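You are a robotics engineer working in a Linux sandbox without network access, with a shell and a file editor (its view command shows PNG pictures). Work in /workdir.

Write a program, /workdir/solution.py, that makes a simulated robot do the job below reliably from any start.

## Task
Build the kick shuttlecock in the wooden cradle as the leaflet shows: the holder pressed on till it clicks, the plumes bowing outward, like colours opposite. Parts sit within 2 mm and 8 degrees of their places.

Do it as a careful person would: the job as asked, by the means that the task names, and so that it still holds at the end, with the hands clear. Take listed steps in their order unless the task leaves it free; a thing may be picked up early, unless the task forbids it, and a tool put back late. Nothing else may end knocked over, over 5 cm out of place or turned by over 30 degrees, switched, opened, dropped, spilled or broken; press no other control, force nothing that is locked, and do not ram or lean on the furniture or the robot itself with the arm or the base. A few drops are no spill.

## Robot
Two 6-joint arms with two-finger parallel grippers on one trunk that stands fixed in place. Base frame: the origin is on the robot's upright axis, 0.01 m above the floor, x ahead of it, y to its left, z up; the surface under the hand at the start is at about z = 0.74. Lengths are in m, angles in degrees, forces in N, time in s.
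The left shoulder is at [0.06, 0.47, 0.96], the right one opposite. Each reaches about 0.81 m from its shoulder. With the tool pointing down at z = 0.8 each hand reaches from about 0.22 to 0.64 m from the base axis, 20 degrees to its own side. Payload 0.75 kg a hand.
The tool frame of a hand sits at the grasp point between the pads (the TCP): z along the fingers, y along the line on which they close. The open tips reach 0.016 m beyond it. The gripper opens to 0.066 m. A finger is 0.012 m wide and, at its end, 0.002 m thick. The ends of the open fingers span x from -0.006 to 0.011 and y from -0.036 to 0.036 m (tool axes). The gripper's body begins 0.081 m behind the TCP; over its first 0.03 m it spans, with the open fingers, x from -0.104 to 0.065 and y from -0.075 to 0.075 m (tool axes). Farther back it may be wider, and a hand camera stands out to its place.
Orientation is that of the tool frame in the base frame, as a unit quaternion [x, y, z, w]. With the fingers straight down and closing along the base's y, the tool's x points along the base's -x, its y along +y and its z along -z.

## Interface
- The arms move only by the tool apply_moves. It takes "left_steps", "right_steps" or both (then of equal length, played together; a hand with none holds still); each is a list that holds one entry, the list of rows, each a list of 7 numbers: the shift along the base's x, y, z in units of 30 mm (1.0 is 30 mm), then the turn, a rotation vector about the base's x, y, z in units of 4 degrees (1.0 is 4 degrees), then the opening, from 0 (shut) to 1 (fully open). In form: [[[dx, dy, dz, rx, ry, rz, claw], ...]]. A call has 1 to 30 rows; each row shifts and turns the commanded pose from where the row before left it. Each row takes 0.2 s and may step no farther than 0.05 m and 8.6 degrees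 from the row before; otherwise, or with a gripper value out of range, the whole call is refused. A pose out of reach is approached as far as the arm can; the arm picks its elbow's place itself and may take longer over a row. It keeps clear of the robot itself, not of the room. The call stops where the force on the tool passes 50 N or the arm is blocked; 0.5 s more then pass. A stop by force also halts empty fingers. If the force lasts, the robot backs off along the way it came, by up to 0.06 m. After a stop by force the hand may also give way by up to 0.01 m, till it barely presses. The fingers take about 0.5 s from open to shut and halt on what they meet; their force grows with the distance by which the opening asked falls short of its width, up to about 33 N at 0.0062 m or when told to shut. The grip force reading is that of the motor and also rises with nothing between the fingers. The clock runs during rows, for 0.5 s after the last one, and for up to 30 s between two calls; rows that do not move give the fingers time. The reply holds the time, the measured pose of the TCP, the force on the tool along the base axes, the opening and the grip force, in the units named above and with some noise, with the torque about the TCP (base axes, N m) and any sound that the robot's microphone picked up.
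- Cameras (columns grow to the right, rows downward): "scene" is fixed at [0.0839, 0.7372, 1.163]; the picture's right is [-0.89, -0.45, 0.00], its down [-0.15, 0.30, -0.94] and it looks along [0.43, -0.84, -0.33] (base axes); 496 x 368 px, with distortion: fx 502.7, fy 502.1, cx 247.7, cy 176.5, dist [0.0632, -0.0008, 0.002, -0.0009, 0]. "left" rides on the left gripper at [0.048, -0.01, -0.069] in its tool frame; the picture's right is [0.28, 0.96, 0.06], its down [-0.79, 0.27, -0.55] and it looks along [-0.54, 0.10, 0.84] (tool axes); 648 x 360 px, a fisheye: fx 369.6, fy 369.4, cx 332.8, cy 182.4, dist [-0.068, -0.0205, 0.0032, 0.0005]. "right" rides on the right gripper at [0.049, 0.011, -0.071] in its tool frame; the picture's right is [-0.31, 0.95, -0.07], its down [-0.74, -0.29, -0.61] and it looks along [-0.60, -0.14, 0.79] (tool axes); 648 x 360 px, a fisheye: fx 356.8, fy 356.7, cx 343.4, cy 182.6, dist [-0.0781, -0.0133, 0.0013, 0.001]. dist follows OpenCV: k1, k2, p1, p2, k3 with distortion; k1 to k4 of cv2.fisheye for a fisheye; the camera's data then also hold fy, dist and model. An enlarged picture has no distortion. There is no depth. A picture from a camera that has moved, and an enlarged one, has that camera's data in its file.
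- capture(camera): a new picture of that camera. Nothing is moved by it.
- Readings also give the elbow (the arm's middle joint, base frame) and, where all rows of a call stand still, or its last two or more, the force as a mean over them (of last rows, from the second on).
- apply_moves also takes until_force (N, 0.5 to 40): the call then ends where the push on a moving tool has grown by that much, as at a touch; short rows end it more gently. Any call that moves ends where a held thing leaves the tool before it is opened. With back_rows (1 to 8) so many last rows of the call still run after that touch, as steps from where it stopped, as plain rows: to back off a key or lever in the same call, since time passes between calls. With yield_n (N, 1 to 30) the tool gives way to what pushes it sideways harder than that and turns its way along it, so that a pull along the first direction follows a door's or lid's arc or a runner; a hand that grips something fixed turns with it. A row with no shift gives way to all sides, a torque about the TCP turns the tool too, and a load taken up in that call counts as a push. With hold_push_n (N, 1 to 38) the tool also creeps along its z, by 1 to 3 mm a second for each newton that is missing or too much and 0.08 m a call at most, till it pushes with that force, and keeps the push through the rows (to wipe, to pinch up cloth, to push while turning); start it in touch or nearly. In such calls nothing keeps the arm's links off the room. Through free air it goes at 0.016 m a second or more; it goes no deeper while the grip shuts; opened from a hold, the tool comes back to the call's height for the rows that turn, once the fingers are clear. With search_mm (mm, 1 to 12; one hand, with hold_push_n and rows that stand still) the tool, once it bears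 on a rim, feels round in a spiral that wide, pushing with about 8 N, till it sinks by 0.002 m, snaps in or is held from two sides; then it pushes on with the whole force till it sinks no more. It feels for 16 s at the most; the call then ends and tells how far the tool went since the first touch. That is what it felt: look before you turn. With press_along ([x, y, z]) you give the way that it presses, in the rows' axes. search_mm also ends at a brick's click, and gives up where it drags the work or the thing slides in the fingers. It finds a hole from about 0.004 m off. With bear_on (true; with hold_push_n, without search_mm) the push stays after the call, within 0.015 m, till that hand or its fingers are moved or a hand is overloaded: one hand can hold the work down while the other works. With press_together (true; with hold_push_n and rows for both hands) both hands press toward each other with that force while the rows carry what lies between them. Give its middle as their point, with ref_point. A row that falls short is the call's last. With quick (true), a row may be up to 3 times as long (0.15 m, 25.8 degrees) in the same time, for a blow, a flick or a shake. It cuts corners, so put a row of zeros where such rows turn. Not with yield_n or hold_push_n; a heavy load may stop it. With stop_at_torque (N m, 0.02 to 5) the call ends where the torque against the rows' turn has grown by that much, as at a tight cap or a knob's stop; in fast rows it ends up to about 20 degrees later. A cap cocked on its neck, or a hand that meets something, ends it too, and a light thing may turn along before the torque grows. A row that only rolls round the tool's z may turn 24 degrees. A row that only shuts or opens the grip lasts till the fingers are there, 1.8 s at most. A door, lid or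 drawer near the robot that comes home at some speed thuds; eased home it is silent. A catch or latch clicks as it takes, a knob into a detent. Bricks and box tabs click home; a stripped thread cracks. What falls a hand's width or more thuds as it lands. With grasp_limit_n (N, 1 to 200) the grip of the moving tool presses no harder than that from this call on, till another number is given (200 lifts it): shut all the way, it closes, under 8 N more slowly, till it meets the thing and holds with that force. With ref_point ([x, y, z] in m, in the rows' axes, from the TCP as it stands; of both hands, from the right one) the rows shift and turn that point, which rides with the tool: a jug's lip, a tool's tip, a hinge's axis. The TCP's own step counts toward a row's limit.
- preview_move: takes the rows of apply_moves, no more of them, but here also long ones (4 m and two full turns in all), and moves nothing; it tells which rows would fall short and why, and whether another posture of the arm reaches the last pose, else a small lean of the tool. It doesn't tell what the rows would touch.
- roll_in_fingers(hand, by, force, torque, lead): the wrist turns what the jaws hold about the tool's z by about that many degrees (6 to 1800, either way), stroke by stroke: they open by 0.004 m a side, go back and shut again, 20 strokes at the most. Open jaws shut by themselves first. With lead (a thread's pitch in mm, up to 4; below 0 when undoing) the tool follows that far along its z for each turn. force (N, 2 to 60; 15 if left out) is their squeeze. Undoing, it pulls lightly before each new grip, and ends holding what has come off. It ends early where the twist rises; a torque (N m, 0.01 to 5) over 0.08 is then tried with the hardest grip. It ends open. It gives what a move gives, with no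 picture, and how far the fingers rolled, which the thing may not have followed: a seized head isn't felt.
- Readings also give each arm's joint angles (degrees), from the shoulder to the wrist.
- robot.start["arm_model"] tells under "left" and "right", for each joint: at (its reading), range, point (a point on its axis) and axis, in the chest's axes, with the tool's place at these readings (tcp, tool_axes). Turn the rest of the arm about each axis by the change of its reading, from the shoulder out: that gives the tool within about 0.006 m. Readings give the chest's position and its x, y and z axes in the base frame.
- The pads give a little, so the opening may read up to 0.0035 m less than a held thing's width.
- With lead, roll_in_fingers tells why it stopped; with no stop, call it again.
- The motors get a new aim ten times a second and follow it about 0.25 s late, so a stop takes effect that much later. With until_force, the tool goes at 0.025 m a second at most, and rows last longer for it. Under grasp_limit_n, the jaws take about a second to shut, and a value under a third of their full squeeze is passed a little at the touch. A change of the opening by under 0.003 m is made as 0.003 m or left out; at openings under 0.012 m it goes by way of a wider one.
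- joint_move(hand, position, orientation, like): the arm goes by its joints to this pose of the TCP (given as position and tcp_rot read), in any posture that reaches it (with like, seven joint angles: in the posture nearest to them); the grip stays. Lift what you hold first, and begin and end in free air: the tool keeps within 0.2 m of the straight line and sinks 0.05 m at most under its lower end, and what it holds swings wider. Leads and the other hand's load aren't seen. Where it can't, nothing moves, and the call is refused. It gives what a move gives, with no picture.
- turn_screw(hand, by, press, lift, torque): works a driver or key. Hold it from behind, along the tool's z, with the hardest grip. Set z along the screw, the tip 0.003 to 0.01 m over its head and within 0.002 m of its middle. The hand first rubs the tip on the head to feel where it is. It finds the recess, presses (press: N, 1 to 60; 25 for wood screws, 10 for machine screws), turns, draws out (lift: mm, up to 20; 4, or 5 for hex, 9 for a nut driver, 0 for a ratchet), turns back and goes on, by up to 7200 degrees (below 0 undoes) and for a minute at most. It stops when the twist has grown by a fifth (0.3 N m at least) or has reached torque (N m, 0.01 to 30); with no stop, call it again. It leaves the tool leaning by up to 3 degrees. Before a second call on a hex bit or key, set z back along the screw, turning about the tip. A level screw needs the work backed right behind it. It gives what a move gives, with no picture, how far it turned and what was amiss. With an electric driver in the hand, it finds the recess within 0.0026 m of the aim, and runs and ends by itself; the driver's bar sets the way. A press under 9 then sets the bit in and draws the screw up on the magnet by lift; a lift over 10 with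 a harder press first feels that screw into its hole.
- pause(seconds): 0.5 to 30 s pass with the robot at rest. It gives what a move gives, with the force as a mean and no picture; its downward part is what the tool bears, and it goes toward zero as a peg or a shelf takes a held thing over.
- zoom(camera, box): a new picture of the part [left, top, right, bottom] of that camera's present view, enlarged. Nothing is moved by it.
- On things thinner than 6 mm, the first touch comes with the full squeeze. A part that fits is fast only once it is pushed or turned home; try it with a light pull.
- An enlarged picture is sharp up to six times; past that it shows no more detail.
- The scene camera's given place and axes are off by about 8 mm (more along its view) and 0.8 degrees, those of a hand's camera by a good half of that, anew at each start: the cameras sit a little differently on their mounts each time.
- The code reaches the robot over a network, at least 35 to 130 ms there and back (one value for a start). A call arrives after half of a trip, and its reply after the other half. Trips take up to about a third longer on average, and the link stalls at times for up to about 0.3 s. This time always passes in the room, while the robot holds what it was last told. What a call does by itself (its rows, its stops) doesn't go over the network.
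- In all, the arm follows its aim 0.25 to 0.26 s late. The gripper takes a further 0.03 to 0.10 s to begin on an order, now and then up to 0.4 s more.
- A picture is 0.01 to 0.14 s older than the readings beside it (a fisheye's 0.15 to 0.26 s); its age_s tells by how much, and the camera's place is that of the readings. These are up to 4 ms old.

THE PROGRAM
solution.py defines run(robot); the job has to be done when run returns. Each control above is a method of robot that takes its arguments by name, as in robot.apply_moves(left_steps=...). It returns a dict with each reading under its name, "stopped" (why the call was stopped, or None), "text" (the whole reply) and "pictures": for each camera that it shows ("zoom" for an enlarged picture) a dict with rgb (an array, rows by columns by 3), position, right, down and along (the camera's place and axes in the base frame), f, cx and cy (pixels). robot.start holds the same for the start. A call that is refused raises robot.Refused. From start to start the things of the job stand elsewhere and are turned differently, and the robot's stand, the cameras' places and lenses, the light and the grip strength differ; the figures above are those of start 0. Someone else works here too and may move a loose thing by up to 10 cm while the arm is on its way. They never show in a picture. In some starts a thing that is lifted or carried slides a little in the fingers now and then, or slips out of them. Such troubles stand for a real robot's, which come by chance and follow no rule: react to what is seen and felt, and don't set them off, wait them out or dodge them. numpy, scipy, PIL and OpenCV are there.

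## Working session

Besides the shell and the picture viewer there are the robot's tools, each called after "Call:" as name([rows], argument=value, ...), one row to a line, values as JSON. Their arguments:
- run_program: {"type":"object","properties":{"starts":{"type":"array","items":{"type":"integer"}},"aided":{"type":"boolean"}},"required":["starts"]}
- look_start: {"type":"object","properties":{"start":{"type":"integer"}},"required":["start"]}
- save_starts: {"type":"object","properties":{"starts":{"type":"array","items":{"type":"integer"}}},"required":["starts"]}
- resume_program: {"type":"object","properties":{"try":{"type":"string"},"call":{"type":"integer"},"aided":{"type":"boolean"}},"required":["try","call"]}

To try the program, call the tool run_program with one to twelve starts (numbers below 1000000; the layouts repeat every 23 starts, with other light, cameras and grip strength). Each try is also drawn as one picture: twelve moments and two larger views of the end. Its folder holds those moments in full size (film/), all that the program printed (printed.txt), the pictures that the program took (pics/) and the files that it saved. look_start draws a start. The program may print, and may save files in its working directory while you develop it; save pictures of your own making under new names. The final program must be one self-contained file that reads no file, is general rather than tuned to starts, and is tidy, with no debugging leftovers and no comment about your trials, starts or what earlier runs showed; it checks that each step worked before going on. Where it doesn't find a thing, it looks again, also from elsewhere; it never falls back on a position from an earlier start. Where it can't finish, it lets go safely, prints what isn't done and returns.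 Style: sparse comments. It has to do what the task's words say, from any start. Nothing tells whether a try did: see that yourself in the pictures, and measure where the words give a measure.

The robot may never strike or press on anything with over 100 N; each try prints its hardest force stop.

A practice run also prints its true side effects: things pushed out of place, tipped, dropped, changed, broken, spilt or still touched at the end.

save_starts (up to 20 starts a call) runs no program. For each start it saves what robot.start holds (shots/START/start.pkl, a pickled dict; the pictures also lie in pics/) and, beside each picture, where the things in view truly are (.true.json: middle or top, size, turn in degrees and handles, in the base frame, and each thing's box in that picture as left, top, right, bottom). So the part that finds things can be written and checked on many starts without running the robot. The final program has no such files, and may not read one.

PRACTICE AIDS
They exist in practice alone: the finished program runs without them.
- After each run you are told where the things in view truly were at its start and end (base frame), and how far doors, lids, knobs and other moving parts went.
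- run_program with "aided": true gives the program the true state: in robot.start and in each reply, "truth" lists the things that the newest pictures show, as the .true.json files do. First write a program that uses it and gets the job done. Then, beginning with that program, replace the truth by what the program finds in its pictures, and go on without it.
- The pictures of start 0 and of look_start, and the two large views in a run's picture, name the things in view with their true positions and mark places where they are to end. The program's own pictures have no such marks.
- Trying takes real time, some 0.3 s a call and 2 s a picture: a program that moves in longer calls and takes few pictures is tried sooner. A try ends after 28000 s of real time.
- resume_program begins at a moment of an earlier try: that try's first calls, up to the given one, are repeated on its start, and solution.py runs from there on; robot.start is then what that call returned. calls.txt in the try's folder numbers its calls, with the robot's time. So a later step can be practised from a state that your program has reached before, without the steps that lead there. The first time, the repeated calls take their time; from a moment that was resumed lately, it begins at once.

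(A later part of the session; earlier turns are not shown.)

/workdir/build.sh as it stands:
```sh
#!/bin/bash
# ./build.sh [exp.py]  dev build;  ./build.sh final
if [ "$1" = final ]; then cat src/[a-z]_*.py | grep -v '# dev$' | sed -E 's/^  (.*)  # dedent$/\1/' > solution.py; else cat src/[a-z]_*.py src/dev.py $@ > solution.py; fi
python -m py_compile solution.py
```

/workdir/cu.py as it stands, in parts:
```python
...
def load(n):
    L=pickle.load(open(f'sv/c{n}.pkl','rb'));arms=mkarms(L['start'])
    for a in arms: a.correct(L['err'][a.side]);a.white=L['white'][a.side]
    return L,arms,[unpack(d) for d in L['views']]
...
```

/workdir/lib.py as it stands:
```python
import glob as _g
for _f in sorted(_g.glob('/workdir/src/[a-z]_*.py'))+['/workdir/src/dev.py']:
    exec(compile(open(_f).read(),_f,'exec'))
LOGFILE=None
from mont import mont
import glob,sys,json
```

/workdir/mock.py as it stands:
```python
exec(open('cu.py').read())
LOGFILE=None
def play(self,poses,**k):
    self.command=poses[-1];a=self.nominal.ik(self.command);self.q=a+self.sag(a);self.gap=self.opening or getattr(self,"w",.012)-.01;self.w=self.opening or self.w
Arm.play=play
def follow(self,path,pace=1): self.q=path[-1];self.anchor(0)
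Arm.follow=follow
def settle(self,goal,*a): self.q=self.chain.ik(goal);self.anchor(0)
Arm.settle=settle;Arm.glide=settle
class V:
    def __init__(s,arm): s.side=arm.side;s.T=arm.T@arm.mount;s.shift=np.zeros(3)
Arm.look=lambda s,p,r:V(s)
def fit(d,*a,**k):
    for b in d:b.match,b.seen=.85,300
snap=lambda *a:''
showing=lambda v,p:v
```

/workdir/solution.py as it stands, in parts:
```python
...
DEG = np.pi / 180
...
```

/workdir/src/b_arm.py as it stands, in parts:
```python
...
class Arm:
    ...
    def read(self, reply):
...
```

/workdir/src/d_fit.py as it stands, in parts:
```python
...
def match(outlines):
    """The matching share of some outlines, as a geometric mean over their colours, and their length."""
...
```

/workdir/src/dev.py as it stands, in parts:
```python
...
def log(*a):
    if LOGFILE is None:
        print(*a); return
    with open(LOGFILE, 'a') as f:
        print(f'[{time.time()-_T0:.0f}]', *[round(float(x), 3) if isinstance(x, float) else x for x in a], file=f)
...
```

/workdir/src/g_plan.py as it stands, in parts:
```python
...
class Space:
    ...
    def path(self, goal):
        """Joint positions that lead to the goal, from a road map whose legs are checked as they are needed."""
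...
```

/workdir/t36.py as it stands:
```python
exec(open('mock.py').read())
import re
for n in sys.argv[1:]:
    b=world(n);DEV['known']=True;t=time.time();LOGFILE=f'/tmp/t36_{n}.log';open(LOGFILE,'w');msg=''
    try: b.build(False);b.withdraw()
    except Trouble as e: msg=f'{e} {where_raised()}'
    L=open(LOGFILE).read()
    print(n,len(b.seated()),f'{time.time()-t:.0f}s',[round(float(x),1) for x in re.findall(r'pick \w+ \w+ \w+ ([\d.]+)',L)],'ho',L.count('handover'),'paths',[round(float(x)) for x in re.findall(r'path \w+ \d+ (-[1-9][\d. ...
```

```bash
cd /workdir
./build.sh && cat offs.py row.py
```

```text
import sys,re
for d in sys.argv[1:]:
    o=[]
    for l in open(d+'/log.txt'):
        if ' insert ' in l: o.append('\n  '+l.split()[0]+l.split()[2][:3]+l.split()[4][0].upper())
        m=re.search(r' off \[(.*?)\]',l)
        if m:
            v=[float(x) for x in m[1].split()]
            if v[2]<30: o.append(f'{(v[0]**2+v[1]**2)**.5:.1f}@{v[2]:.0f}')
        if 'pressed' in l: o.append('P'+l.split()[2])
        if 'NOTE' in l or 'TROUBLE' in l or 'Error' in l: o.append('<'+l.strip()[:110]+'>')
        if 'handover' in l: o.append('H')
    print(d,*o)
import cv2,numpy as np,sys
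tiles=[]
for f in sys.argv[2:]:
    im=cv2.imread(f if '.' in f else 'runs/%s_start%s/s%03d.jpg'%(*f.split(':')[:2],int(f.split(':')[2])))
    if im.shape[0]!=400 or im.shape[1]%400: k=400/max(im.shape[:2]);im=cv2.warpAffine(im,np.array([[k,0,0],[0,k,0]]),(400,400))
    tiles+=np.split(im,im.shape[1]//400,axis=1)
c=int(sys.argv[1])
while len(tiles)%c: tiles.append(tiles[0]*0)
cv2.imwrite('/tmp/m.png',np.vstack([np.hstack(tiles[i:i+c]) for i in range(0,len(tiles),c)]))
```

Call:
run_program(starts=[15,2,14,6])

```text
start 15: the program ran to its end; ended at 1887 s after 871 calls; force stops 0; side effects: none; picture: runs/034_start15/film.png
truly, at the start (base frame, m): rubber foot middle [0.322, -0.198, 0.764], turned 1.0 degrees; steel washer middle [0.483, -0.12, 0.771], turned 88.0 degrees; red disc middle [0.557, -0.106, 0.771], turned 92.0 degrees; yellow disc middle [0.408, -0.135, 0.771], turned -94.0 degrees; pink plume middle [0.39, 0.005, 0.755], turned 94.0 degrees; green plume middle [0.312, -0.33, 0.755], turned -49.0 degrees; pink plume middle [0.588, -0.199, 0.755], turned -140.0 degrees; green plume middle [0.589, -0.407, 0.755], turned -101.0 degrees; feather holder middle [0.532, -0.052, 0.764], turned -162.0 degrees; tension disc middle [0.554, 0.034, 0.771], turned 70.0 degrees; tension disc middle [0.576, 0.095, 0.771], turned 70.0 degrees; peg board middle [0.489, -0.119, 0.763], turned -79.0 degrees; feather block middle [0.492, -0.312, 0.762], turned -78.0 degrees; tension buffer middle [0.621, 0.009, 0.765], turned 70.0 degrees; brass pillar middle [0.644, 0.071, 0.773], turned 70.0 degrees; parts board middle [0.637, 0.038, 0.763], turned -110.0 degrees
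truly, at the end (base frame, m): rubber foot middle [0.465, -0.225, 0.777], turned -77.0 degrees; red disc middle [0.464, -0.225, 0.777], turned 141.0 degrees; yellow disc middle [0.465, -0.225, 0.78], turned -120.0 degrees; pink plume middle [0.459, -0.257, 0.859], turned -99.0 degrees; green plume middle [0.497, -0.23, 0.859], turned -9.0 degrees; pink plume middle [0.474, -0.193, 0.859], turned 81.0 degrees; green plume middle [0.432, -0.224, 0.859], turned 171.0 degrees; feather holder middle [0.465, -0.225, 0.795], turned 81.0 degrees; thread spool middle [0.525, 0.597, 0.777], turned 41.0 degrees; feather block middle [0.492, -0.312, 0.762], turned -78.0 degrees; folded red t-shirt middle [0.562, -0.626, 0.781], turned -89.0 degrees; spool seat middle [0.574, 0.507, 0.756], turned 65.0 degrees; folded red t-shirt middle [0.565, -0.622, 0.761], turned -92.0 degrees
Trouble: the pink plume is not where it was expected
Trouble: the pink plume is not to be seen
Trouble: the pink plume is not to be seen
Trouble: the green plume has not stayed in its place
The shuttlecock is built.

start 2: the program ran to its end; ended at 911 s after 479 calls; force stops 0; side effects: none; picture: runs/034_start2/film.png
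truly, at the start (base frame, m): rubber foot middle [0.503, 0.018, 0.762], turned -94.0 degrees; steel washer middle [0.465, 0.093, 0.768], turned 125.0 degrees; red disc middle [0.398, 0.092, 0.768], turned 106.0 degrees; yellow disc middle [0.533, 0.095, 0.768], turned 99.0 degrees; pink plume middle [0.586, -0.189, 0.755], turned 61.0 degrees; green plume middle [0.265, -0.129, 0.755], turned 133.0 degrees; pink plume middle [0.34, 0.03, 0.755], turned -150.0 degrees; green plume middle [0.49, -0.072, 0.755], turned 81.0 degrees; feather holder middle [0.3, 0.106, 0.762], turned 52.0 degrees; feather block middle [0.398, -0.156, 0.76], turned -98.0 degrees; peg board middle [0.471, 0.093, 0.761], turned -89.0 degrees; tension disc middle [0.567, 0.215, 0.769], turned 95.0 degrees; tension disc middle [0.562, 0.276, 0.769], turned 95.0 degrees; tension buffer middle [0.634, 0.221, 0.764], turned 95.0 degrees; brass pillar middle [0.629, 0.282, 0.773], turned 95.0 degrees; parts board middle [0.636, 0.252, 0.762], turned -85.0 degrees
truly, at the end (base frame, m): rubber foot middle [0.438, -0.015, 0.774], turned -105.0 degrees; steel washer middle [0.438, -0.015, 0.772], turned 76.0 degrees; red disc middle [0.439, -0.015, 0.774], turned 2.0 degrees; yellow disc middle [0.438, -0.016, 0.776], turned 124.0 degrees; pink plume middle [0.438, -0.044, 0.846], turned -96.0 degrees; green plume middle [0.265, -0.129, 0.755], turned 133.0 degrees; pink plume middle [0.441, 0.014, 0.846], turned 84.0 degrees; green plume middle [0.49, -0.072, 0.755], turned 81.0 degrees; feather holder middle [0.438, -0.015, 0.79], turned -6.0 degrees; feather block middle [0.398, -0.156, 0.76], turned -98.0 degrees; peg board middle [0.472, 0.093, 0.761], turned -89.0 degrees; folded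 red t-shirt middle [0.489, -0.424, 0.781], turned -96.0 degrees; folded red t-shirt middle [0.492, -0.421, 0.76], turned -99.0 degrees; tension disc middle [0.562, 0.276, 0.769], turned 95.0 degrees
Trouble: the pink plume is not where it was expected
Trouble: the pink plume is not where it was expected
Trouble: row 1 steps farther than a row can; nothing moved
Trouble: row 1 steps farther than a row can; nothing moved
Trouble: row 1 steps farther than a row can; nothing moved
Trouble: row 1 steps farther than a row can; nothing moved
Trouble: row 1 steps farther than a row can; nothing moved
Trouble: row 1 steps farther than a row can; nothing moved
Trouble: row 1 steps farther than a row can; nothing moved
Trouble: row 1 steps farther than a row can; nothing moved
Trouble: row 1 steps farther than a row can; nothing moved
Trouble: row 1 steps farther than a row can; nothing moved
Trouble: row 1 steps farther than a row can; nothing moved
Trouble: row 1 steps farther than a row can; nothing moved
Trouble: row 1 steps farther than a row can; nothing moved
Trouble: row 1 steps farther than a row can; nothing moved
Not done: the hands are not clear.
Not done: green plume, green plume

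start 14: the program ran to its end; ended at 1605 s after 827 calls; force stops 0; side effects: none; picture: runs/034_start14/film.png
truly, at the start (base frame, m): rubber foot middle [0.362, 0.102, 0.769], turned -118.0 degrees; steel washer middle [0.542, 0.052, 0.775], turned -82.0 degrees; red disc middle [0.47, 0.059, 0.776], turned 93.0 degrees; yellow disc middle [0.613, 0.042, 0.776], turned 73.0 degrees; pink plume middle [0.647, -0.213, 0.759], turned 109.0 degrees; green plume middle [0.425, -0.074, 0.759], turned -41.0 degrees; pink plume middle [0.434, -0.249, 0.759], turned 47.0 degrees; green plume middle [0.655, -0.1, 0.759], turned 86.0 degrees; feather holder middle [0.284, -0.216, 0.769], turned -138.0 degrees; feather block middle [0.501, -0.21, 0.767], turned -94.0 degrees; peg board middle [0.547, 0.051, 0.768], turned -97.0 degrees; tension disc middle [0.534, 0.179, 0.777], turned 70.0 degrees; tension disc middle [0.556, 0.241, 0.777], turned 70.0 degrees; tension buffer middle [0.601, 0.155, 0.77], turned 70.0 degrees; folded red t-shirt middle [0.558, -0.485, 0.787], turned -93.0 degrees; folded red t-shirt middle [0.561, -0.481, 0.766], turned -95.0 degrees
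truly, at the end (base frame, m): rubber foot middle [0.485, -0.079, 0.781], turned -88.0 degrees; steel washer middle [0.485, -0.079, 0.779], turned -116.0 degrees; red disc middle [0.485, -0.079, 0.782], turned 44.0 degrees; yellow disc middle [0.485, -0.079, 0.784], turned 53.0 degrees; pink plume middle [0.482, -0.11, 0.859], turned -94.0 degrees; green plume middle [0.454, -0.077, 0.859], turned 176.0 degrees; pink plume middle [0.483, -0.048, 0.859], turned 86.0 degrees; green plume middle [0.515, -0.084, 0.859], turned -4.0 degrees; feather holder middle [0.485, -0.079, 0.799], turned -4.0 degrees; folded red t-shirt middle [0.558, -0.485, 0.787], turned -93.0 degrees; folded red t-shirt middle [0.561, -0.481, 0.766], turned -95.0 degrees; spool seat middle [0.554, 0.627, 0.761], turned 45.0 degrees; tension disc middle [0.556, 0.241, 0.777], turned 70.0 degrees
Trouble: the pink plume is not where it was expected
Trouble: the green plume is not where it was expected
Trouble: the green plume is not in its place
The shuttlecock is built.

start 6: the program crashed; ended at 3507 s after 1616 calls; force stops 0; side effects: none; picture: runs/034_start6/film.png
truly, at the start (base frame, m): rubber foot middle [0.318, 0.059, 0.754], turned 139.0 degrees; steel washer middle [0.458, 0.16, 0.76], turned 122.0 degrees; red disc middle [0.531, 0.183, 0.761], turned -56.0 degrees; yellow disc middle [0.386, 0.137, 0.761], turned 124.0 degrees; pink plume middle [0.605, 0.046, 0.745], turned -23.0 degrees; green plume middle [0.689, 0.091, 0.745], turned -175.0 degrees; pink plume middle [0.494, -0.161, 0.745], turned -118.0 degrees; green plume middle [0.458, -0.034, 0.745], turned 120.0 degrees; feather holder middle [0.318, -0.038, 0.754], turned 9.0 degrees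; feather block middle [0.527, -0.087, 0.752], turned -79.0 degrees; peg board middle [0.464, 0.162, 0.753], turned -73.0 degrees; tension disc middle [0.504, 0.272, 0.761], turned 112.0 degrees; tension disc middle [0.479, 0.335, 0.761], turned 112.0 degrees; brass pillar middle [0.548, 0.362, 0.763], turned 112.0 degrees; tension buffer middle [0.572, 0.3, 0.755], turned 112.0 degrees; parts board middle [0.565, 0.333, 0.753], turned -68.0 degrees
truly, at the end (base frame, m): rubber foot middle [0.5, 0.038, 0.767], turned -145.0 degrees; steel washer middle [0.5, 0.038, 0.764], turned 177.0 degrees; red disc middle [0.5, 0.038, 0.767], turned 8.0 degrees; yellow disc middle [0.5, 0.037, 0.77], turned -149.0 degrees; pink plume middle [0.533, 0.044, 0.849], turned 13.0 degrees; green plume middle [0.496, 0.073, 0.848], turned 103.0 degrees; pink plume middle [0.469, 0.029, 0.849], turned -167.0 degrees; green plume middle [0.345, -0.209, 0.758], turned 58.0 degrees; feather holder middle [0.5, 0.038, 0.785], turned 103.0 degrees; tension disc middle [0.479, 0.335, 0.761], turned 112.0 degrees; brass pillar middle [0.548, 0.362, 0.763], turned 112.0 degrees; tension disc middle [0.504, 0.272, 0.761], turned 112.0 degrees; brass thumb nut middle [0.622, 0.389, 0.757], turned 112.0 degrees; parts board middle [0.565, 0.333, 0.753], turned -68.0 degrees; thread guide middle [0.646, 0.329, 0.78], turned 112.0 degrees; tension buffer middle [0.572, 0.3, 0.755], turned 112.0 degrees
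Trouble: the red disc has turned in the fingers
Trouble: the pink plume is not in its place
Trouble: the pink plume is not where it was expected
Trouble: the pink plume is not in its place
Trouble: the pink plume is not where it was expected
Trouble: the pink plume is not where it was expected
Trouble: the pink plume is not where it was expected
Trouble: the pink plume is not in its place
Trouble: the pink plume is not in its place
Trouble: the green plume is not in its place
Trouble: the green plume is not where it was expected
Trouble: the green plume is not where it was expected
Trouble: the green plume is not where it was expected
Trouble: the green plume is not where it was expected
Trouble: the pink plume is not where it was expected
Trouble: the green plume is not where it was expected
Traceback (most recent call last):
  File "solution.py", line 1892, in run
    while not works(job.build, failures[len(job.seated())] % 3 == 1):
              ~~~~~^^^^^^^^^^^^^^^^^^^^^^^^^^^^^^^^^^^^^^^^^^^^^^^^^
  File "solution.py", line 1883, in works
    action(*arguments)
    ~~~~~~^^^^^^^^^^^^
  File "solution.py", line 1862, in build
    self.survey()  # dedent
    ~~~~~~~~~~~^^
  File "solution.py", line 1418, in survey
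    self.go(arm.other, PARK)
    ~~~~~~~^^^^^^^^^^^^^^^^^
  File "solution.py", line 1493, in go
    arm.follow(self.space(arm).path(q), 0.7)
    ~~~~~~~~~~^^^^^^^^^^^^^^^^^^^^^^^^^^^^^^
  File "solution.py", line 343, in follow
    self.play(list(fine[np.searchsorted(length, marks)]) + [fine[-1]] * 3)
    ~~~~~~~~~^^^^^^^^^^^^^^^^^^^^^^^^^^^^^^^^^^^^^^^^^^^^^^^^^^^^^^^^^^^^^
  File "solution.py", line 307, in play
    reply = self.robot.apply_moves(**{self.side + '_steps': [rows]}, **options)
  File "solution.py", line 1955, in call
    if time.time() - _T0 > LIMIT: raise KeyError('dev time limit')
                                  ^^^^^^^^^^^^^^^^^^^^^^^^^^^^^^^^
KeyError: 'dev time limit'
```

```bash
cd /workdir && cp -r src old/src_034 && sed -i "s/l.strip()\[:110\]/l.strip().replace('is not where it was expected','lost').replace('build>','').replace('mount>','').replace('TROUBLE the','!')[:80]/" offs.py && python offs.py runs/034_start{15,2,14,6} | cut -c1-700
```

```text
runs/034_start15 
  [226]rubR 1.5@11 1.4@11 0.8@4 1.0@4 0.5@4 0.2@4 1.3@3 P22 1.0@1 P32 0.9@1 
  [353]steR 0.7@26 0.4@26 0.2@19 0.2@0 
  [430]redR 0.4@23 0.3@23 0.2@17 0.2@0 
  [496]yelR 1.5@18 1.6@18 0.3@15 0.1@-0 
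  [596]feaR 1.9@18 1.9@18 0.3@11 1.9@9 0.8@16 0.9@16 0.5@12 0.8@7 P16 <[765]   NOTE 572.6 None snap> P24 1.6@-1 
  [846]pinR 0.7@22 0.8@22 0.2@17 0.4@11 1.0@0 H 
  [1004]pinR 4.1@20 3.9@20 0.3@17 1.0@12 <[1117] ! pink plume lost release>height>measure>refit> <[1210] ! pink plume is not to be seen mount> <[1310] ! pink plume is not to be seen mount> 
  [1489]pinR 0.7@21 0.6@21 0.3@17 1.5@12 1.0@-0 
  [1703]greR 2.1@20 3.4@19 0.3@16 0.8@10 1.3@-1 H H 
  [1959]greR 1.0@24 1.4@24 0.7@18 0.7@18 0.5@18 0.2@13 0.9@13 0.7@20 0.7@20 0.1@17 1.0@12 1.1@-1 <[2317] ! green plume has not stayed in its place inspect>
runs/034_start2 7.7@22 
  [209]rubL 1.7@11 1.8@11 0.1@5 0.1@1 P22 0.7@1 P32 0.6@1 
  [307]steL 1.4@24 1.3@24 0.6@17 0.2@17 0.2@0 
  [392]redL 0.4@21 0.5@21 0.4@16 0.3@-0 
  [487]yelL 0.9@18 0.9@19 0.4@12 0.3@-0 
  [603]feaL 1.6@16 1.5@17 1.0@10 0.3@10 0.0@6 0.1@6 <[719]   NOTE 541.2 None snap> P16 0.0@-1 <[764] ! pink plume lost pick>check_hold>refit> 
  [804]pinL 2.6@13 2.8@13 0.8@14 0.2@15 0.1@7 <[903] ! pink plume lost release>height>measure>refit> H 
  [1073]pinL 1.6@19 1.2@19 0.5@16 0.5@10 0.6@0 <[1149] TROUBLE row 1 steps farther than a row can; nothing moved pick>close_on>s> <[1150] TROUBLE row 1 steps farther than a row can; nothing moved survey>go>follo> <[1150] TROUBLE row 1 steps farther than a row can; nothing moved survey>go>follo> <[1150] TROUBLE row 1 steps farther than a row can; nothing moved survey>go>follo> <[1150] TROUBLE row 1 steps farther than a row can; nothing moved survey>go>follo> <[1150] TROUBLE row 1 steps farther than a row can; nothing moved survey>go>follo> <[1151] TROUBLE row 1 steps farther than a row can; nothing moved survey>go>follo> <[1151] TROUBLE row 1 steps farther than a row can; nothing moved survey
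runs/034_start14 5.3@26 
  [211]rubR 1.0@12 1.0@12 0.7@4 0.8@3 1.0@3 1.0@3 1.0@12 0.6@12 0.6@4 0.6@4 0.6@4 0.7@4 0.7@11 0.5@11 0.6@6 0.6@6 0.6@6 0.7@6 1.1@10 0.2@11 0.4@6 0.8@2 P22 0.7@1 0.7@1 
  [426]steL 1.7@23 1.9@24 1.3@18 0.3@20 0.5@0 
  [550]redR 1.3@23 1.4@23 0.7@16 0.1@16 0.6@0 5.5@25 
  [634]yelL 1.3@20 1.3@20 0.4@12 0.3@-0 
  [732]feaR 0.3@17 0.6@17 0.2@10 0.2@8 0.3@8 P16 <[926]   NOTE 680.8 None snap> P24 0.1@-1 
  [1008]pinR 1.6@22 1.5@22 0.3@16 0.7@10 0.6@-0 H H 
  [1196]pinR 2.5@16 2.5@16 0.7@16 0.5@16 <[1327] ! pink plume lost insert>enters>step>measure>refit> 
  [1404]pinR 2.4@22 1.9@22 0.5@16 0.4@11 0.7@0 H 
  [1549]greR 1.3@24 1.2@24 0.3@17 0.5@9 0.6@-0 H <[1647] ! green plume lost regrasp>hand_over>check_hold>refit> H H 
  [1773]greR 1.4@21 1.6@21 0.8@16 0.2@16 2.9@10 1.9@21 3.2@22 0.5@17 1.4@11 7.4@2 <[1895] ! green plume is not in its place mount>
runs/034_start6 4.0@29 
  [208]rubL 1.1@12 0.9@11 0.3@4 1.2@2 P22 0.7@0 0.7@0 
  [296]steL 0.5@25 0.7@25 0.4@19 0.2@0 
  [366]redL 2.8@26 1.6@25 <[393] ! red disc has turned in the fingers insert><genexpr>>lined_up>step> 
  [434]redL 1.6@24 1.3@24 0.9@16 0.9@16 0.9@16 0.9@16 0.7@25 0.5@24 0.7@16 0.3@16 0.3@0 
  [567]yelL 2.1@19 1.7@19 0.4@14 0.0@0 
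  [661]feaL 1.6@18 1.5@18 0.4@12 0.4@8 0.3@7 P16 P24 <[818]   NOTE 632.5 None snap> P32 1.0@-1 
  [882]pinR 0.5@23 0.6@23 0.5@17 0.3@10 3.0@-2 <[919] ! pink plume is not in its place mount> H <[1057] ! pink plume lost regrasp>hand_over>check_hold>refit> H 
  [1129]pinL 2.8@19 3.2@19 1.0@16 0.1@18 1.4@15 0.3@11 1.6@1 <[1296] ! pink plume is not in its place mount> <[1447] ! pink plume lost insert>new_view>measure> 
  [1597]pinL 2.0@18 1.9@19 <[1654] ! pink plume lost insert><genexpr>>lined_up>step>measure> 
  [1695]pinL <[1708] ! pink plume lost insert>step>measure> 
  [1850]pinL 1.1@24 1.8@24 0.7@17 0.6@17 0.6@17 0.6@17 1.5@23 1.3@23 0.7@17 0.4@17 1.7@10 9.9@2 <[1959] ! pink plume is not in its place mount> 
  [2114]pinL 1.4@22 1.4@22 0.5@17 1.4@10 6.0@3 <[2189] ! pink plume is not in its place mount> 
  [2326]greL 2.8@18 2.8@18 1.1@16 0.2@17 2.3@15 0.9@20 1.3@21 0.3@18 3.0@12 2.7@21 3.0@21 0.5@17 0.6@11 4.1@0 <[2478] ! green plume is not in its place mount> 
  [2606]greR 0.3@20 0.4@21 0.3@17 1.5@9 <[2722] ! green plume lost release>height>measure>refit> <[2857] ! green plume lost pick>close_on> <[2976] ! green plume lost pick>close_on> <[3110] ! green plume lost pick>close_on> <[3412] ! pink plume lost pick>close_on> <[3548] ! green plume lost pick>close_on>
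```

View /workdir/runs/034_start15/film.png

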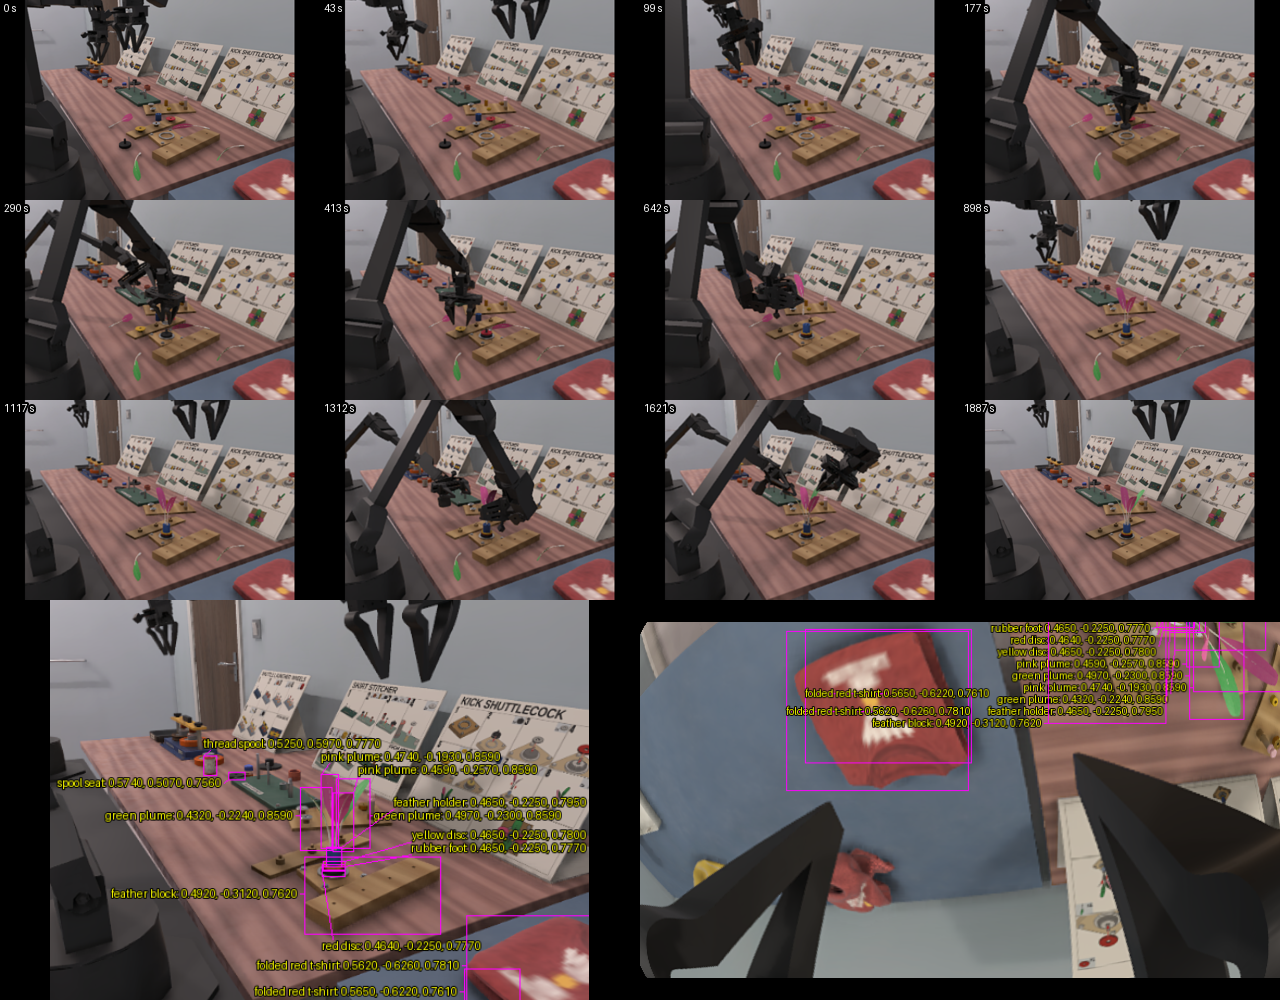

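```bash
cd /workdir && cat > tr.py <<'E'
import sys,re
# tr.py run:start t0 t1 : log lines between times
r,s=sys.argv[1].split(':');a,b=int(sys.argv[2]),int(sys.argv[3])
for l in open(f'runs/{r}_start{s}/log.txt'):
    m=re.match(r'\[(\d+)\]',l)
    if m and a<=int(m[1])<=b:
        l=re.sub(r'(\d\.\d)\d+(?=[^\[]*\])',r'\1',l);l=re.sub(r'(\d\.\d\d)\d+',r'\1',l);l=re.sub(r'\s+',' ',l).replace('[ ','[').replace(' ]',']').replace(' plume','')
        if 'refit' in l and len(sys.argv)<5: l=re.sub(r'\] \[[^\]]*\] #','] #',l)
        print(l[:170])
E
python tr.py 034:15 1050 1500; echo; python tr.py 034:2 750 903; echo; python tr.py 034:2 1135 1149
```

```text
[1056] refit pink 0.74 0.74 146 30 [0.7 0.4 0.4 0.6] #87 
[1056] off [0.9 0.1 12.0 0.2 -0.1 -0.6] [-3.3 -2.5 3.3] [19.6 2.5 96.5] 
[1117] refit pink 0.22 0.23 277 0 [0.7 0.5 0.5 0.7] #88 
[1117] TROUBLE the pink is not where it was expected build>mount>release>height>measure>refit 
[1193] stack #89 
[1193] pink 0.77 483.74 [-0.5 -0.6 0.9 -4.2 0.3 -1.1] 
[1193] feather holder 0.59 295.35 [-0.4 0.0 -0.5 1.3 -2.0 -0.2] 
[1202] pink [0.3 0.2 0.1 0.1 0.1 0.1 0.1 0.0] 
[1202] green [0.8 0.7] 
[1210] CHECKPOINT 488 survey 2 of 22 views 
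[1210] direct [inf 0.4] 
[1210] TROUBLE the pink is not to be seen build>mount 
[1292] stack #90 
[1292] pink 0.73 457.29 [-0.4 -0.8 0.4 -4.2 0.1 -0.7] 
[1292] feather holder 0.57 370.22 [-0.2 -0.0 -0.4 1.2 -1.8 -0.3] 
[1302] pink [0.2 0.2 0.1 0.1 0.1 0.1 0.0] 
[1303] green [0.7 0.7] 
[1310] CHECKPOINT 538 survey 3 of 24 views 
[1310] direct [inf 0.4] 
[1310] TROUBLE the pink is not to be seen build>mount 
[1391] stack #91 
[1391] pink 0.78 600.60 [-0.6 -0.5 0.5 -3.9 0.3 -0.6] 
[1391] feather holder 0.56 366.05 [-0.5 0.4 -0.5 1.3 -1.7 -0.3] 
[1399] pink [0.4 0.2 0.2 0.1 0.1 0.1 0.0 0.0] 
[1400] green [0.7 0.7] 
[1406] CHECKPOINT 588 survey 4 of 24 views 
[1407] direct [inf 0.3] 
[1407] pick pink right 0.73 0.01 [2.5 0. 50.5] [0.1 0.9 -0.3] [5.1 35.4 111.8 91.1 68.6 -144.7] 
[1416] path right 13 -0.0 [20. 1.2] 
[1429] close pink 0.65 98 [2.0 0.3 3.5 0. -1.8 -0.1] #92 
[1446] close pink 0.71 79 [2.0 0.3 3.5 0.1 -1.4 -0.3] #93 
[1447] close pink 0.70 81 [2.0 0.4 3.6 0.4 -1.2 -0.3] #94 
[1449] close pink 0.61 61 [1.8 0.7 3.7 0.7 -1.1 -0.1] #95 
[1473] refit pink 0.60 0.61 40 30 [] #96 
[1473] hold 2.0 [0.2 0.9 -1.3 -1.7 1.0 0.4] pinch [2.0 -0.0 50.3] 
[1473] direct or taken 0.23 3.59 
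[1473] CHECKPOINT 606 held pink 
[1489] refit pink 0.62 0.62 138 30 [0.6 0.2 0.1 0.5] #97 
[1489] off [1.5 -10.6 42.8 -2.0 0.5 0.7] [-5.5 -0.2 1.8] [3.5 0.2 47.1] 
[1489] insert pink right 0.23 [3.0 31.0 107.5 82.2 73.5 -137.2] [73.9 61.3 55.5 -90.9 36.7 150.9] 

[752] close pink 0.77 116 [0.1 0.5 -0.2 0.9 -0.2 0.0] #57 
[754] close pink 0.69 57 [0.6 1.1 -0.4 1.2 -0.2 0.6] #58 
[757] close pink 0.63 61 [0.7 1.2 -0.9 1.6 -0. 0.7] #59 
[759] close pink 0.65 57 [0.8 1.3 -1.2 1.7 0.1 1.0] #60 
[764] refit pink 0.17 0.19 42 30 [] #61 
[764] TROUBLE the pink is not where it was expected build>mount>pick>check_hold>refit 
[781] refit pink 0.61 0.61 164 120 [] #62 
[781] hold 1.7 [-2.3 1.6 -3.3 -0.5 -4. -0.9] pinch [3.5 -0.5 45.0] 
[781] direct [0.3 0.3] 
[781] direct or taken 0.12 2.83 
[781] CHECKPOINT 301 held pink 
[804] refit pink 0.77 0.77 139 0 [0.6 0.4 0.7 0.7] #63 
[804] off [0.2 15.5 37.2 0.4 0.9 2.9] [0.2 -0.3 2.] [2.7 -0.0 44.3] 
[804] insert pink left 0.12 [65.3 38.4 89.9 -83.5 44.0 -53.5] [27.1 46.3 76.7 65.5 66.4 -63.7] 
[824] refit pink 0.77 0.78 186 0 [0.7 0.4 0.6 0.7] #64 
[824] off [-1.5 2.1 12.9 1.7 0.7 -2.] [3.2 -6.1 -4.9] [2.9 0.1 44.4] 
[869] refit pink 0.80 0.80 397 0 [0.7 0.4 0.7 0.6] #65 
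[869] off [-1.6 2.3 12.8 1.9 0.9 -1.2] [3.2 -6.1 -4.9] [2.5 0.1 44.6] 
[880] refit pink 0.80 0.80 400 0 [0.7 0.4 0.7 0.6] #66 
[880] off [-0.6 -0.3 13.8 -0.1 -0.1 -0.2] [-0.5 -0.1 0.6] [2.7 0.1 44.6] 
[888] refit pink 0.81 0.80 399 0 [0.7 0.4 0.7 0.6] #67 
[888] off [0.0 -0.2 14.5 0.4 0.4 -0.1] [1.7 -1.9 -2.] [2.7 0.1 44.5] 
[891] refit pink 0.77 0.77 260 0 [0.7 0.2 0.7 0.5] #68 
[891] off [0.0 -0.0 7.4 -0.4 -0.3 -0.3] [0.9 -0.7 1.5] [2.6 0.0 44.7] 
[903] refit pink 0.19 0.30 345 0 [0.7 0.3 0.7 0.6] #69 
[903] TROUBLE the pink is not where it was expected build>mount>release>height>measure>refit 

[1135] pick green right 3.59 0.01 [0.2 0. 26.9] [0.3 -0.3 -0.8] [70.2 32. 109.4 -29.8 55.9 51.8] 
[1135] path left 14 -0.0 [20. 20.] 
[1148] close green 0.48 9 [0.3 0.3 0.1 0.1 -0.0 0.4] #88 
[1149] TROUBLE row 1 steps farther than a row can; nothing moved build>mount>pick>close_on>settle>glide>play>call>call>_answer 
```

```bash
cd /workdir && python row.py 4 034:15:87 034:15:88 034:15:89 034:2:64 034:2:69 034:2:61 034:2:88 034:15:92 034:15:96
```

```text
(no output)
```

View /tmp/m.png

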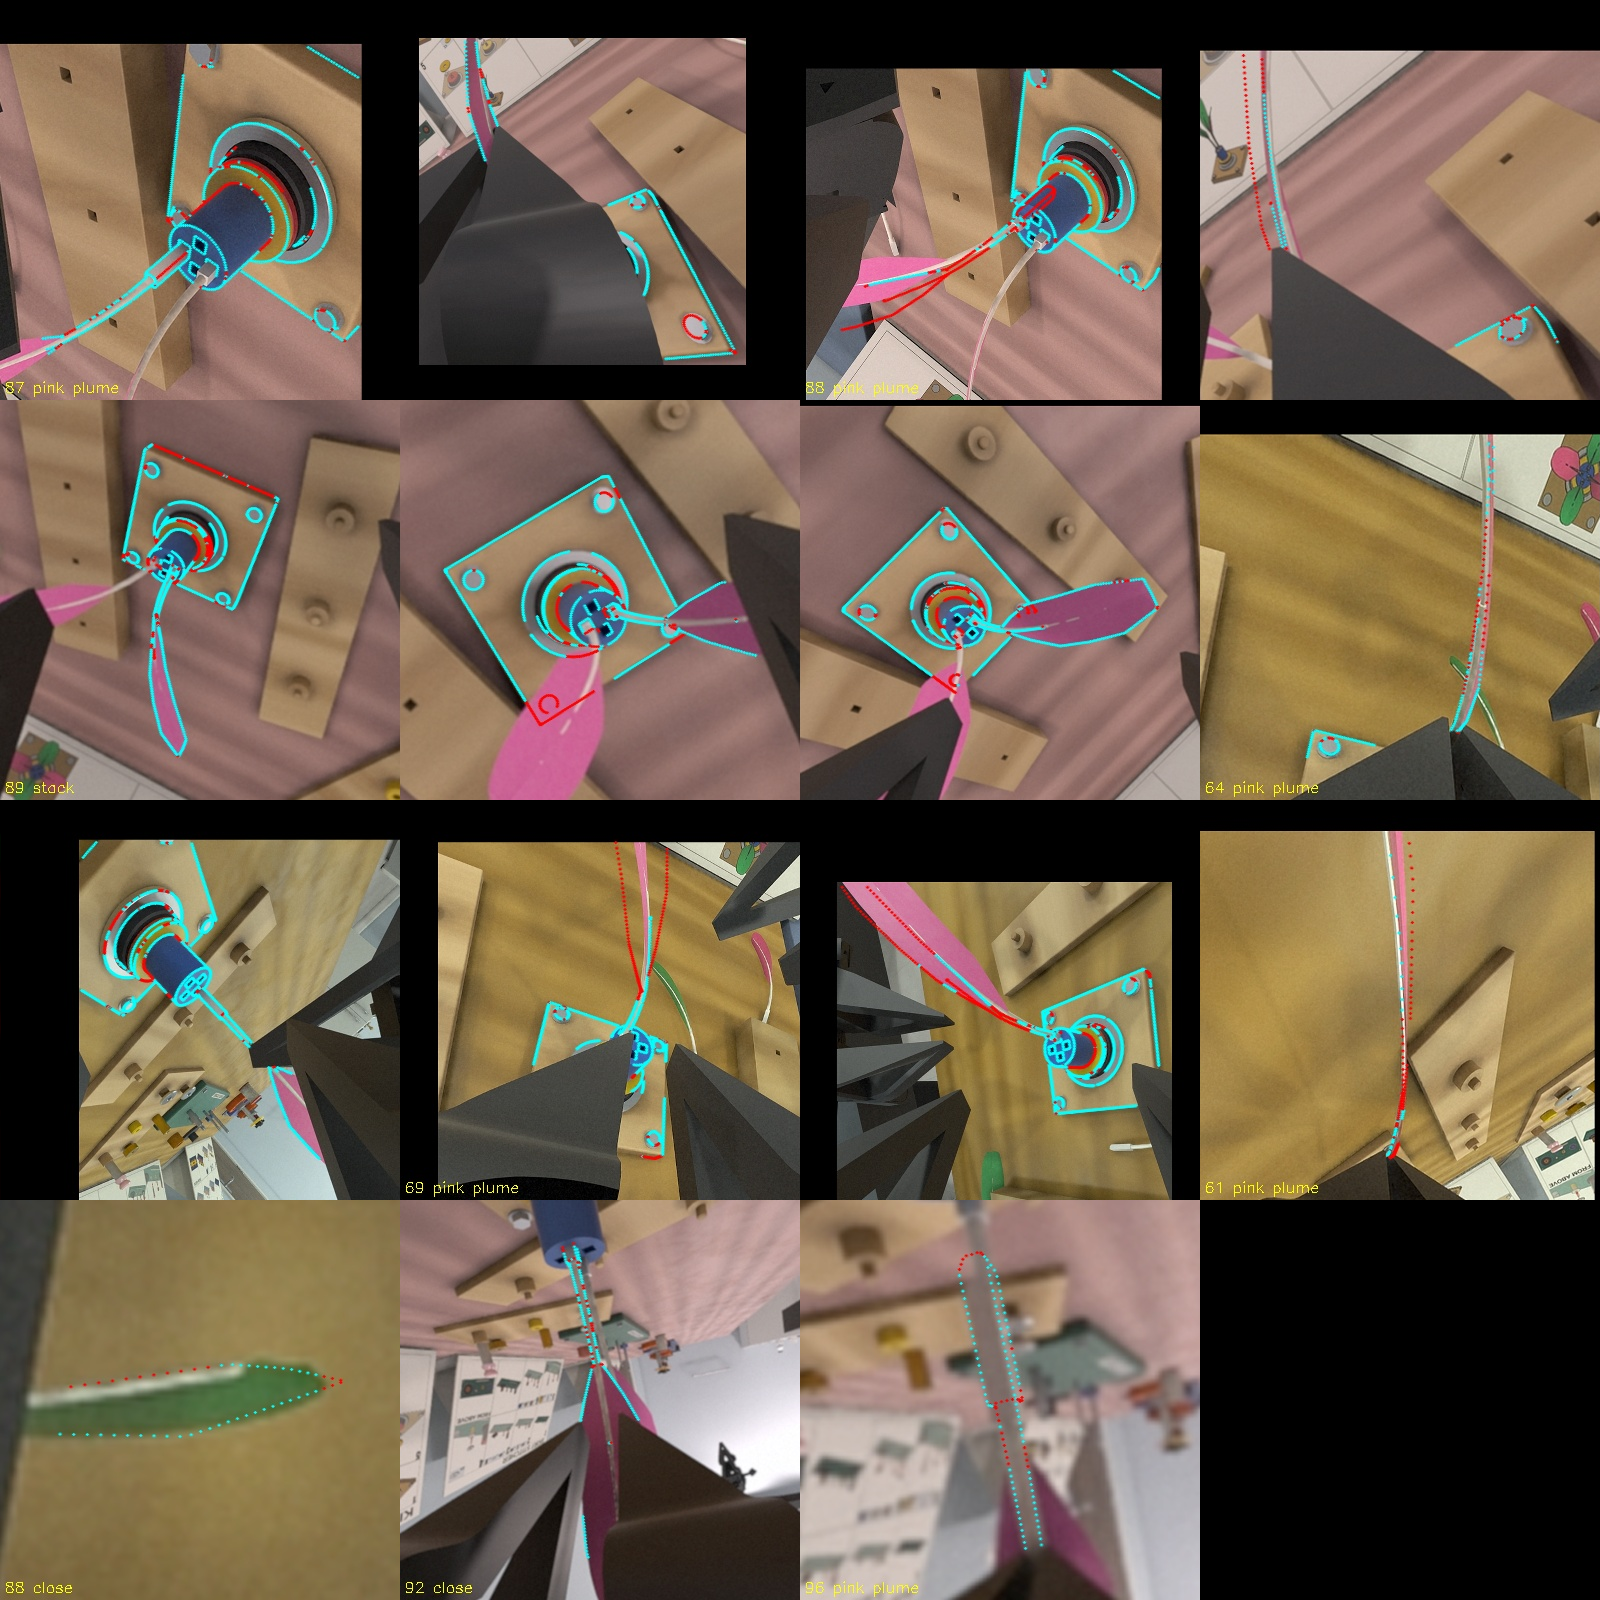

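```bash
cd /workdir && cat > t39.py <<'E'
exec(open('cu.py').read())
def moves(run):
    f=open(f'runs/{run}/moves.pkl','rb');M=[]
    try:
        while 1: M.append(pickle.load(f))
    except EOFError: return M
if __name__=='__main__':
  for run in sys.argv[1:]:
    for m in moves(run):
        e=(m['aim']+m['sag']-m['q'])/DEG
        if abs(e).max()>4: print(run,m['n'],m['side'],m['kind'],m['rows'],(m['q0']/DEG).round(),(m['q']/DEG).round(),e.round(),m['wrench'][:3])
E
python t39.py 034_start{2,15,14,6} | cut -c1-200 | head -30; tail -22 runs/034_start2/calls.txt | head -12 | cut -c1-300; python tr.py 034:14 1290 1330;  python tr.py 034:14 1630 1650; python tr.py 034:14 1840 2000
```

```text
034_start2 98 left press 20 [ 59.  48.  72. -34.  38.  60.] [ 59.  48.  72. -33.  38.  59.] [0. 4. 3. 2. 2. 0.] [ 1.8  0.3 26.7]
034_start2 461 right follow 37 [ 29.  21. 138. 130.  55. -66.] [ 49.  19. 120.  52.  54. -10.] [ 22.   7. -11. -79.   9.  58.] [-0.2  0.1  2.4]
034_start2 464 right glide 36 [ 49.  19. 120.  52.  54. -10.] [ 49.  19. 120.  52.  54. -10.] [  74.  -21.  165.  402. -171. -281.] [0.2 0.9 2.6]
034_start6 333 left press 20 [ 49.  53.  56. -15.  56.  59.] [ 49.  54.  56. -15.  56.  59.] [ 0.  4.  2.  2.  1. -0.] [ 1.8 -2.2 24.6]
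444 870.1 s zoom
445 870.2 s zoom
446 871.9 s apply_moves
447 872.0 s zoom
448 872.1 s zoom
449 873.5 s apply_moves
450 873.6 s zoom
451 873.7 s zoom
452 875.6 s apply_moves
453 877.3 s apply_moves
454 880.7 s apply_moves
455 880.8 s zoom
[1307] refit pink 0.69 0.68 181 30 [0.7 0.5 0.7 0.5] #107 
[1307] off [-0.4 0.3 16.3 0.5 -0.3 -0.0] [0.9 -1.1 -2.1] [2.3 -2.3 45.5] 
[1327] refit pink 0.50 0.29 118 30 [0.7 0.4 0.7 0.6] #108 
[1327] TROUBLE the pink is not where it was expected build>mount>insert>enters>step>measure>refit 
[1647] refit green 0.26 0.26 131 30 [] #138 
[1647] TROUBLE the green is not where it was expected build>mount>regrasp>hand_over>check_hold>refit 
[1850] refit green 0.79 0.79 522 0 [0.7 0.5 0.7 0.7] #159 
[1850] off [-0.7 3.1 21.6 1.5 -0.3 1.0] [-0.5 -0.1 -2.9] [36.9 -2.8 117.3] 
[1854] refit green 0.79 0.79 522 0 [0.7 0.5 0.7 0.7] #160 
[1854] off [0.3 0.3 16.9 1.3 0.8 1.3] [-2.1 -0.7 0.5] [37.0 -2.7 117.4] 
[1860] refit green 0.77 0.77 259 0 [0.7 0.4 0.7 0.7] #161 
[1860] off [1.3 -0.2 10.5 1.3 0.0 0.5] [-6. -2.1 1.6] [36.9 -2.5 117.5] 
[1895] refit green 0.65 0.72 284 0 [0.6 0.5 0.7 0.7] #162 
[1895] off [6.3 -3.9 1.7 -4.1 -5.8 0.7] 
[1895] TROUBLE the green is not in its place build>mount 
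[1900] path left 21 -0.0 [19.8 20.] 
[1975] stack #163 
[1975] green 0.74 369.35 [-0.3 0.4 0.6 0.2 4.2 0.2] 
[1975] pink 0.77 336.14 [-0.1 -0.8 0.1 -4.2 0.4 1.6] 
[1975] pink 0.69 401.25 [-0.1 0.6 0.5 4.2 3.5 0.0] 
[1975] feather holder 0.68 291.60 [-0.1 -0.3 -0.0 -0.5 2.1 179.1] 
[1976] green [0.7] 
[1984] CHECKPOINT 826 survey 2 of 23 views 
[1984] CHECKPOINT 826 done green 
```

```bash
cd /workdir && python row.py 5 034:14:107 034:14:108 034:14:138 034:14:161 034:14:162 && python - <<'E'
import cv2
im=cv2.imread('/tmp/m.png');cv2.imwrite('/tmp/m.png',cv2.resize(im,None,fx=.8,fy=.8,interpolation=cv2.INTER_AREA))
E
python tr.py 034:6 0 4000 | grep -B2 TROUBLE | grep -v '^--' | sed 's/build>mount>//; s/is not where it was expected/lost/'
```

```text
[392] refit red disc 0.56 0.62 360 30 [0.6 0.6] #30 
[392] off [1.3 -0.8 24.8 -0.6 -0.4 -36.2] [-6. 5. 1.1] [-0.4 -0.4 2.1] 
[393] TROUBLE the red disc has turned in the fingers insert><genexpr>>lined_up>step 
[919] refit pink 0.47 0.47 328 0 [0.7 0.4 0.7 0.7] #76 
[919] off [-1.2 2.7 -1.6 1.3 1.9 0.9] 
[919] TROUBLE the pink is not in its place build>mount 
[1051] close pink 0.69 138 [1.0 -0.8 1.6 -0.0 0.6 0.2] #87 
[1057] refit pink 0.78 0.15 212 0 [] #88 
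[1057] TROUBLE the pink lost regrasp>hand_over>check_hold>refit 
[1296] refit pink 0.38 0.41 232 0 [0.6 0.5 0.4 0.6] #103 
[1296] off [1.3 0.7 1.4 4.7 -2.2 5.4] 
[1296] TROUBLE the pink is not in its place build>mount 
[1428] path right 24 -0.0 [20. 18.1] 
[1447] refit pink 0.48 0.38 195 30 [0.6 0. 0.6 0.6] #110 
[1447] TROUBLE the pink lost insert>new_view>measure 
[1635] off [1.9 0.2 18.5 1.8 -6.2 0.1] [4.6 -1.5 -4.5] [3.2 0.2 50.4] 
[1654] refit pink 0.38 0.38 346 30 [0.6 0.5 0.7 0.5] #120 
[1654] TROUBLE the pink lost insert><genexpr>>lined_up>step>measure 
[1695] insert pink left 2.81 [26.5 50.6 87.4 124.7 63.1 -130.1] [60.4 44.6 93.0 -111.5 42.2 -82.7] 
[1708] refit pink 0.49 0.34 161 30 [0.7 0.4 0.6 0.6] #123 
[1708] TROUBLE the pink lost insert>step>measure 
[1959] refit pink 0.23 0.49 290 0 [0.6 0.5 0.8 0.5] #142 
[1959] off [-9.7 2.0 2.0 4.5 5.5 4.6] 
[1959] TROUBLE the pink is not in its place build>mount 
[2189] refit pink 0.66 0.69 160 0 [0.6 0.4 0.7 0.5] #154 
[2189] off [0.4 5.9 2.8 7.2 -1.1 -2.0] 
[2189] TROUBLE the pink is not in its place build>mount 
[2478] refit green 0.68 0.69 257 0 [0.6 0.5 0.7 0.5] #175 
[2478] off [-3.8 -1.4 0.3 -4.1 5. 0.4] 
[2478] TROUBLE the green is not in its place build>mount 
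[2667] off [-0.7 -1.2 8.6 -1.2 -0.4 -0.3] [1.7 0.2 1.9] [40.0 0.9 126.7] 
[2722] refit green 0.24 0.23 209 0 [0.6 0.4 0.4 0.5] #187 
[2722] TROUBLE the green lost release>height>measure>refit 
[2836] close green 0.26 118 [-1.1 5.4 3.6 4.4 0.9 -0.1] #190 
[2857] close green 0.08 115 [-0.7 5.2 3.5 4.4 0.7 -0.3] #191 
[2857] TROUBLE the green lost pick>close_on 
[2955] pick green right 1.95 0.01 [28.3 0. 112.6] [0.2 0.5 -0.7] [38.5 41.6 64.5 31.3 44.8 -158.0] 
[2976] close green 0.18 51 [-1.0 0.1 0.2 0. 0.3 0.2] #193 
[2976] TROUBLE the green lost pick>close_on 
[3099] close green 0.26 82 [-2.3 -1.0 0.1 -1.9 1.0 0.3] #196 
[3110] close green 0.10 81 [-2.0 -0.0 -0.1 -1.3 0.9 0.6] #197 
[3110] TROUBLE the green lost pick>close_on 
[3391] pick pink left 3.54 0.01 [38.9 0. 126.2] [-0.0 -0.9 -0.3] [22.2 48.4 68.0 82.9 62.0 122.7] 
[3412] close pink 0.05 14 [-0. -0. -0. -0. 0. 0.] #205 
[3412] TROUBLE the pink lost pick>close_on 
[3512] close green 0.61 79 [0.0 0.3 0.8 -0.0 -0.5 1.0] #207 
[3548] close green 0.13 85 [-1.4 1.4 0.3 0.7 0.2 0.4] #208 
[3548] TROUBLE the green lost pick>close_on 
```

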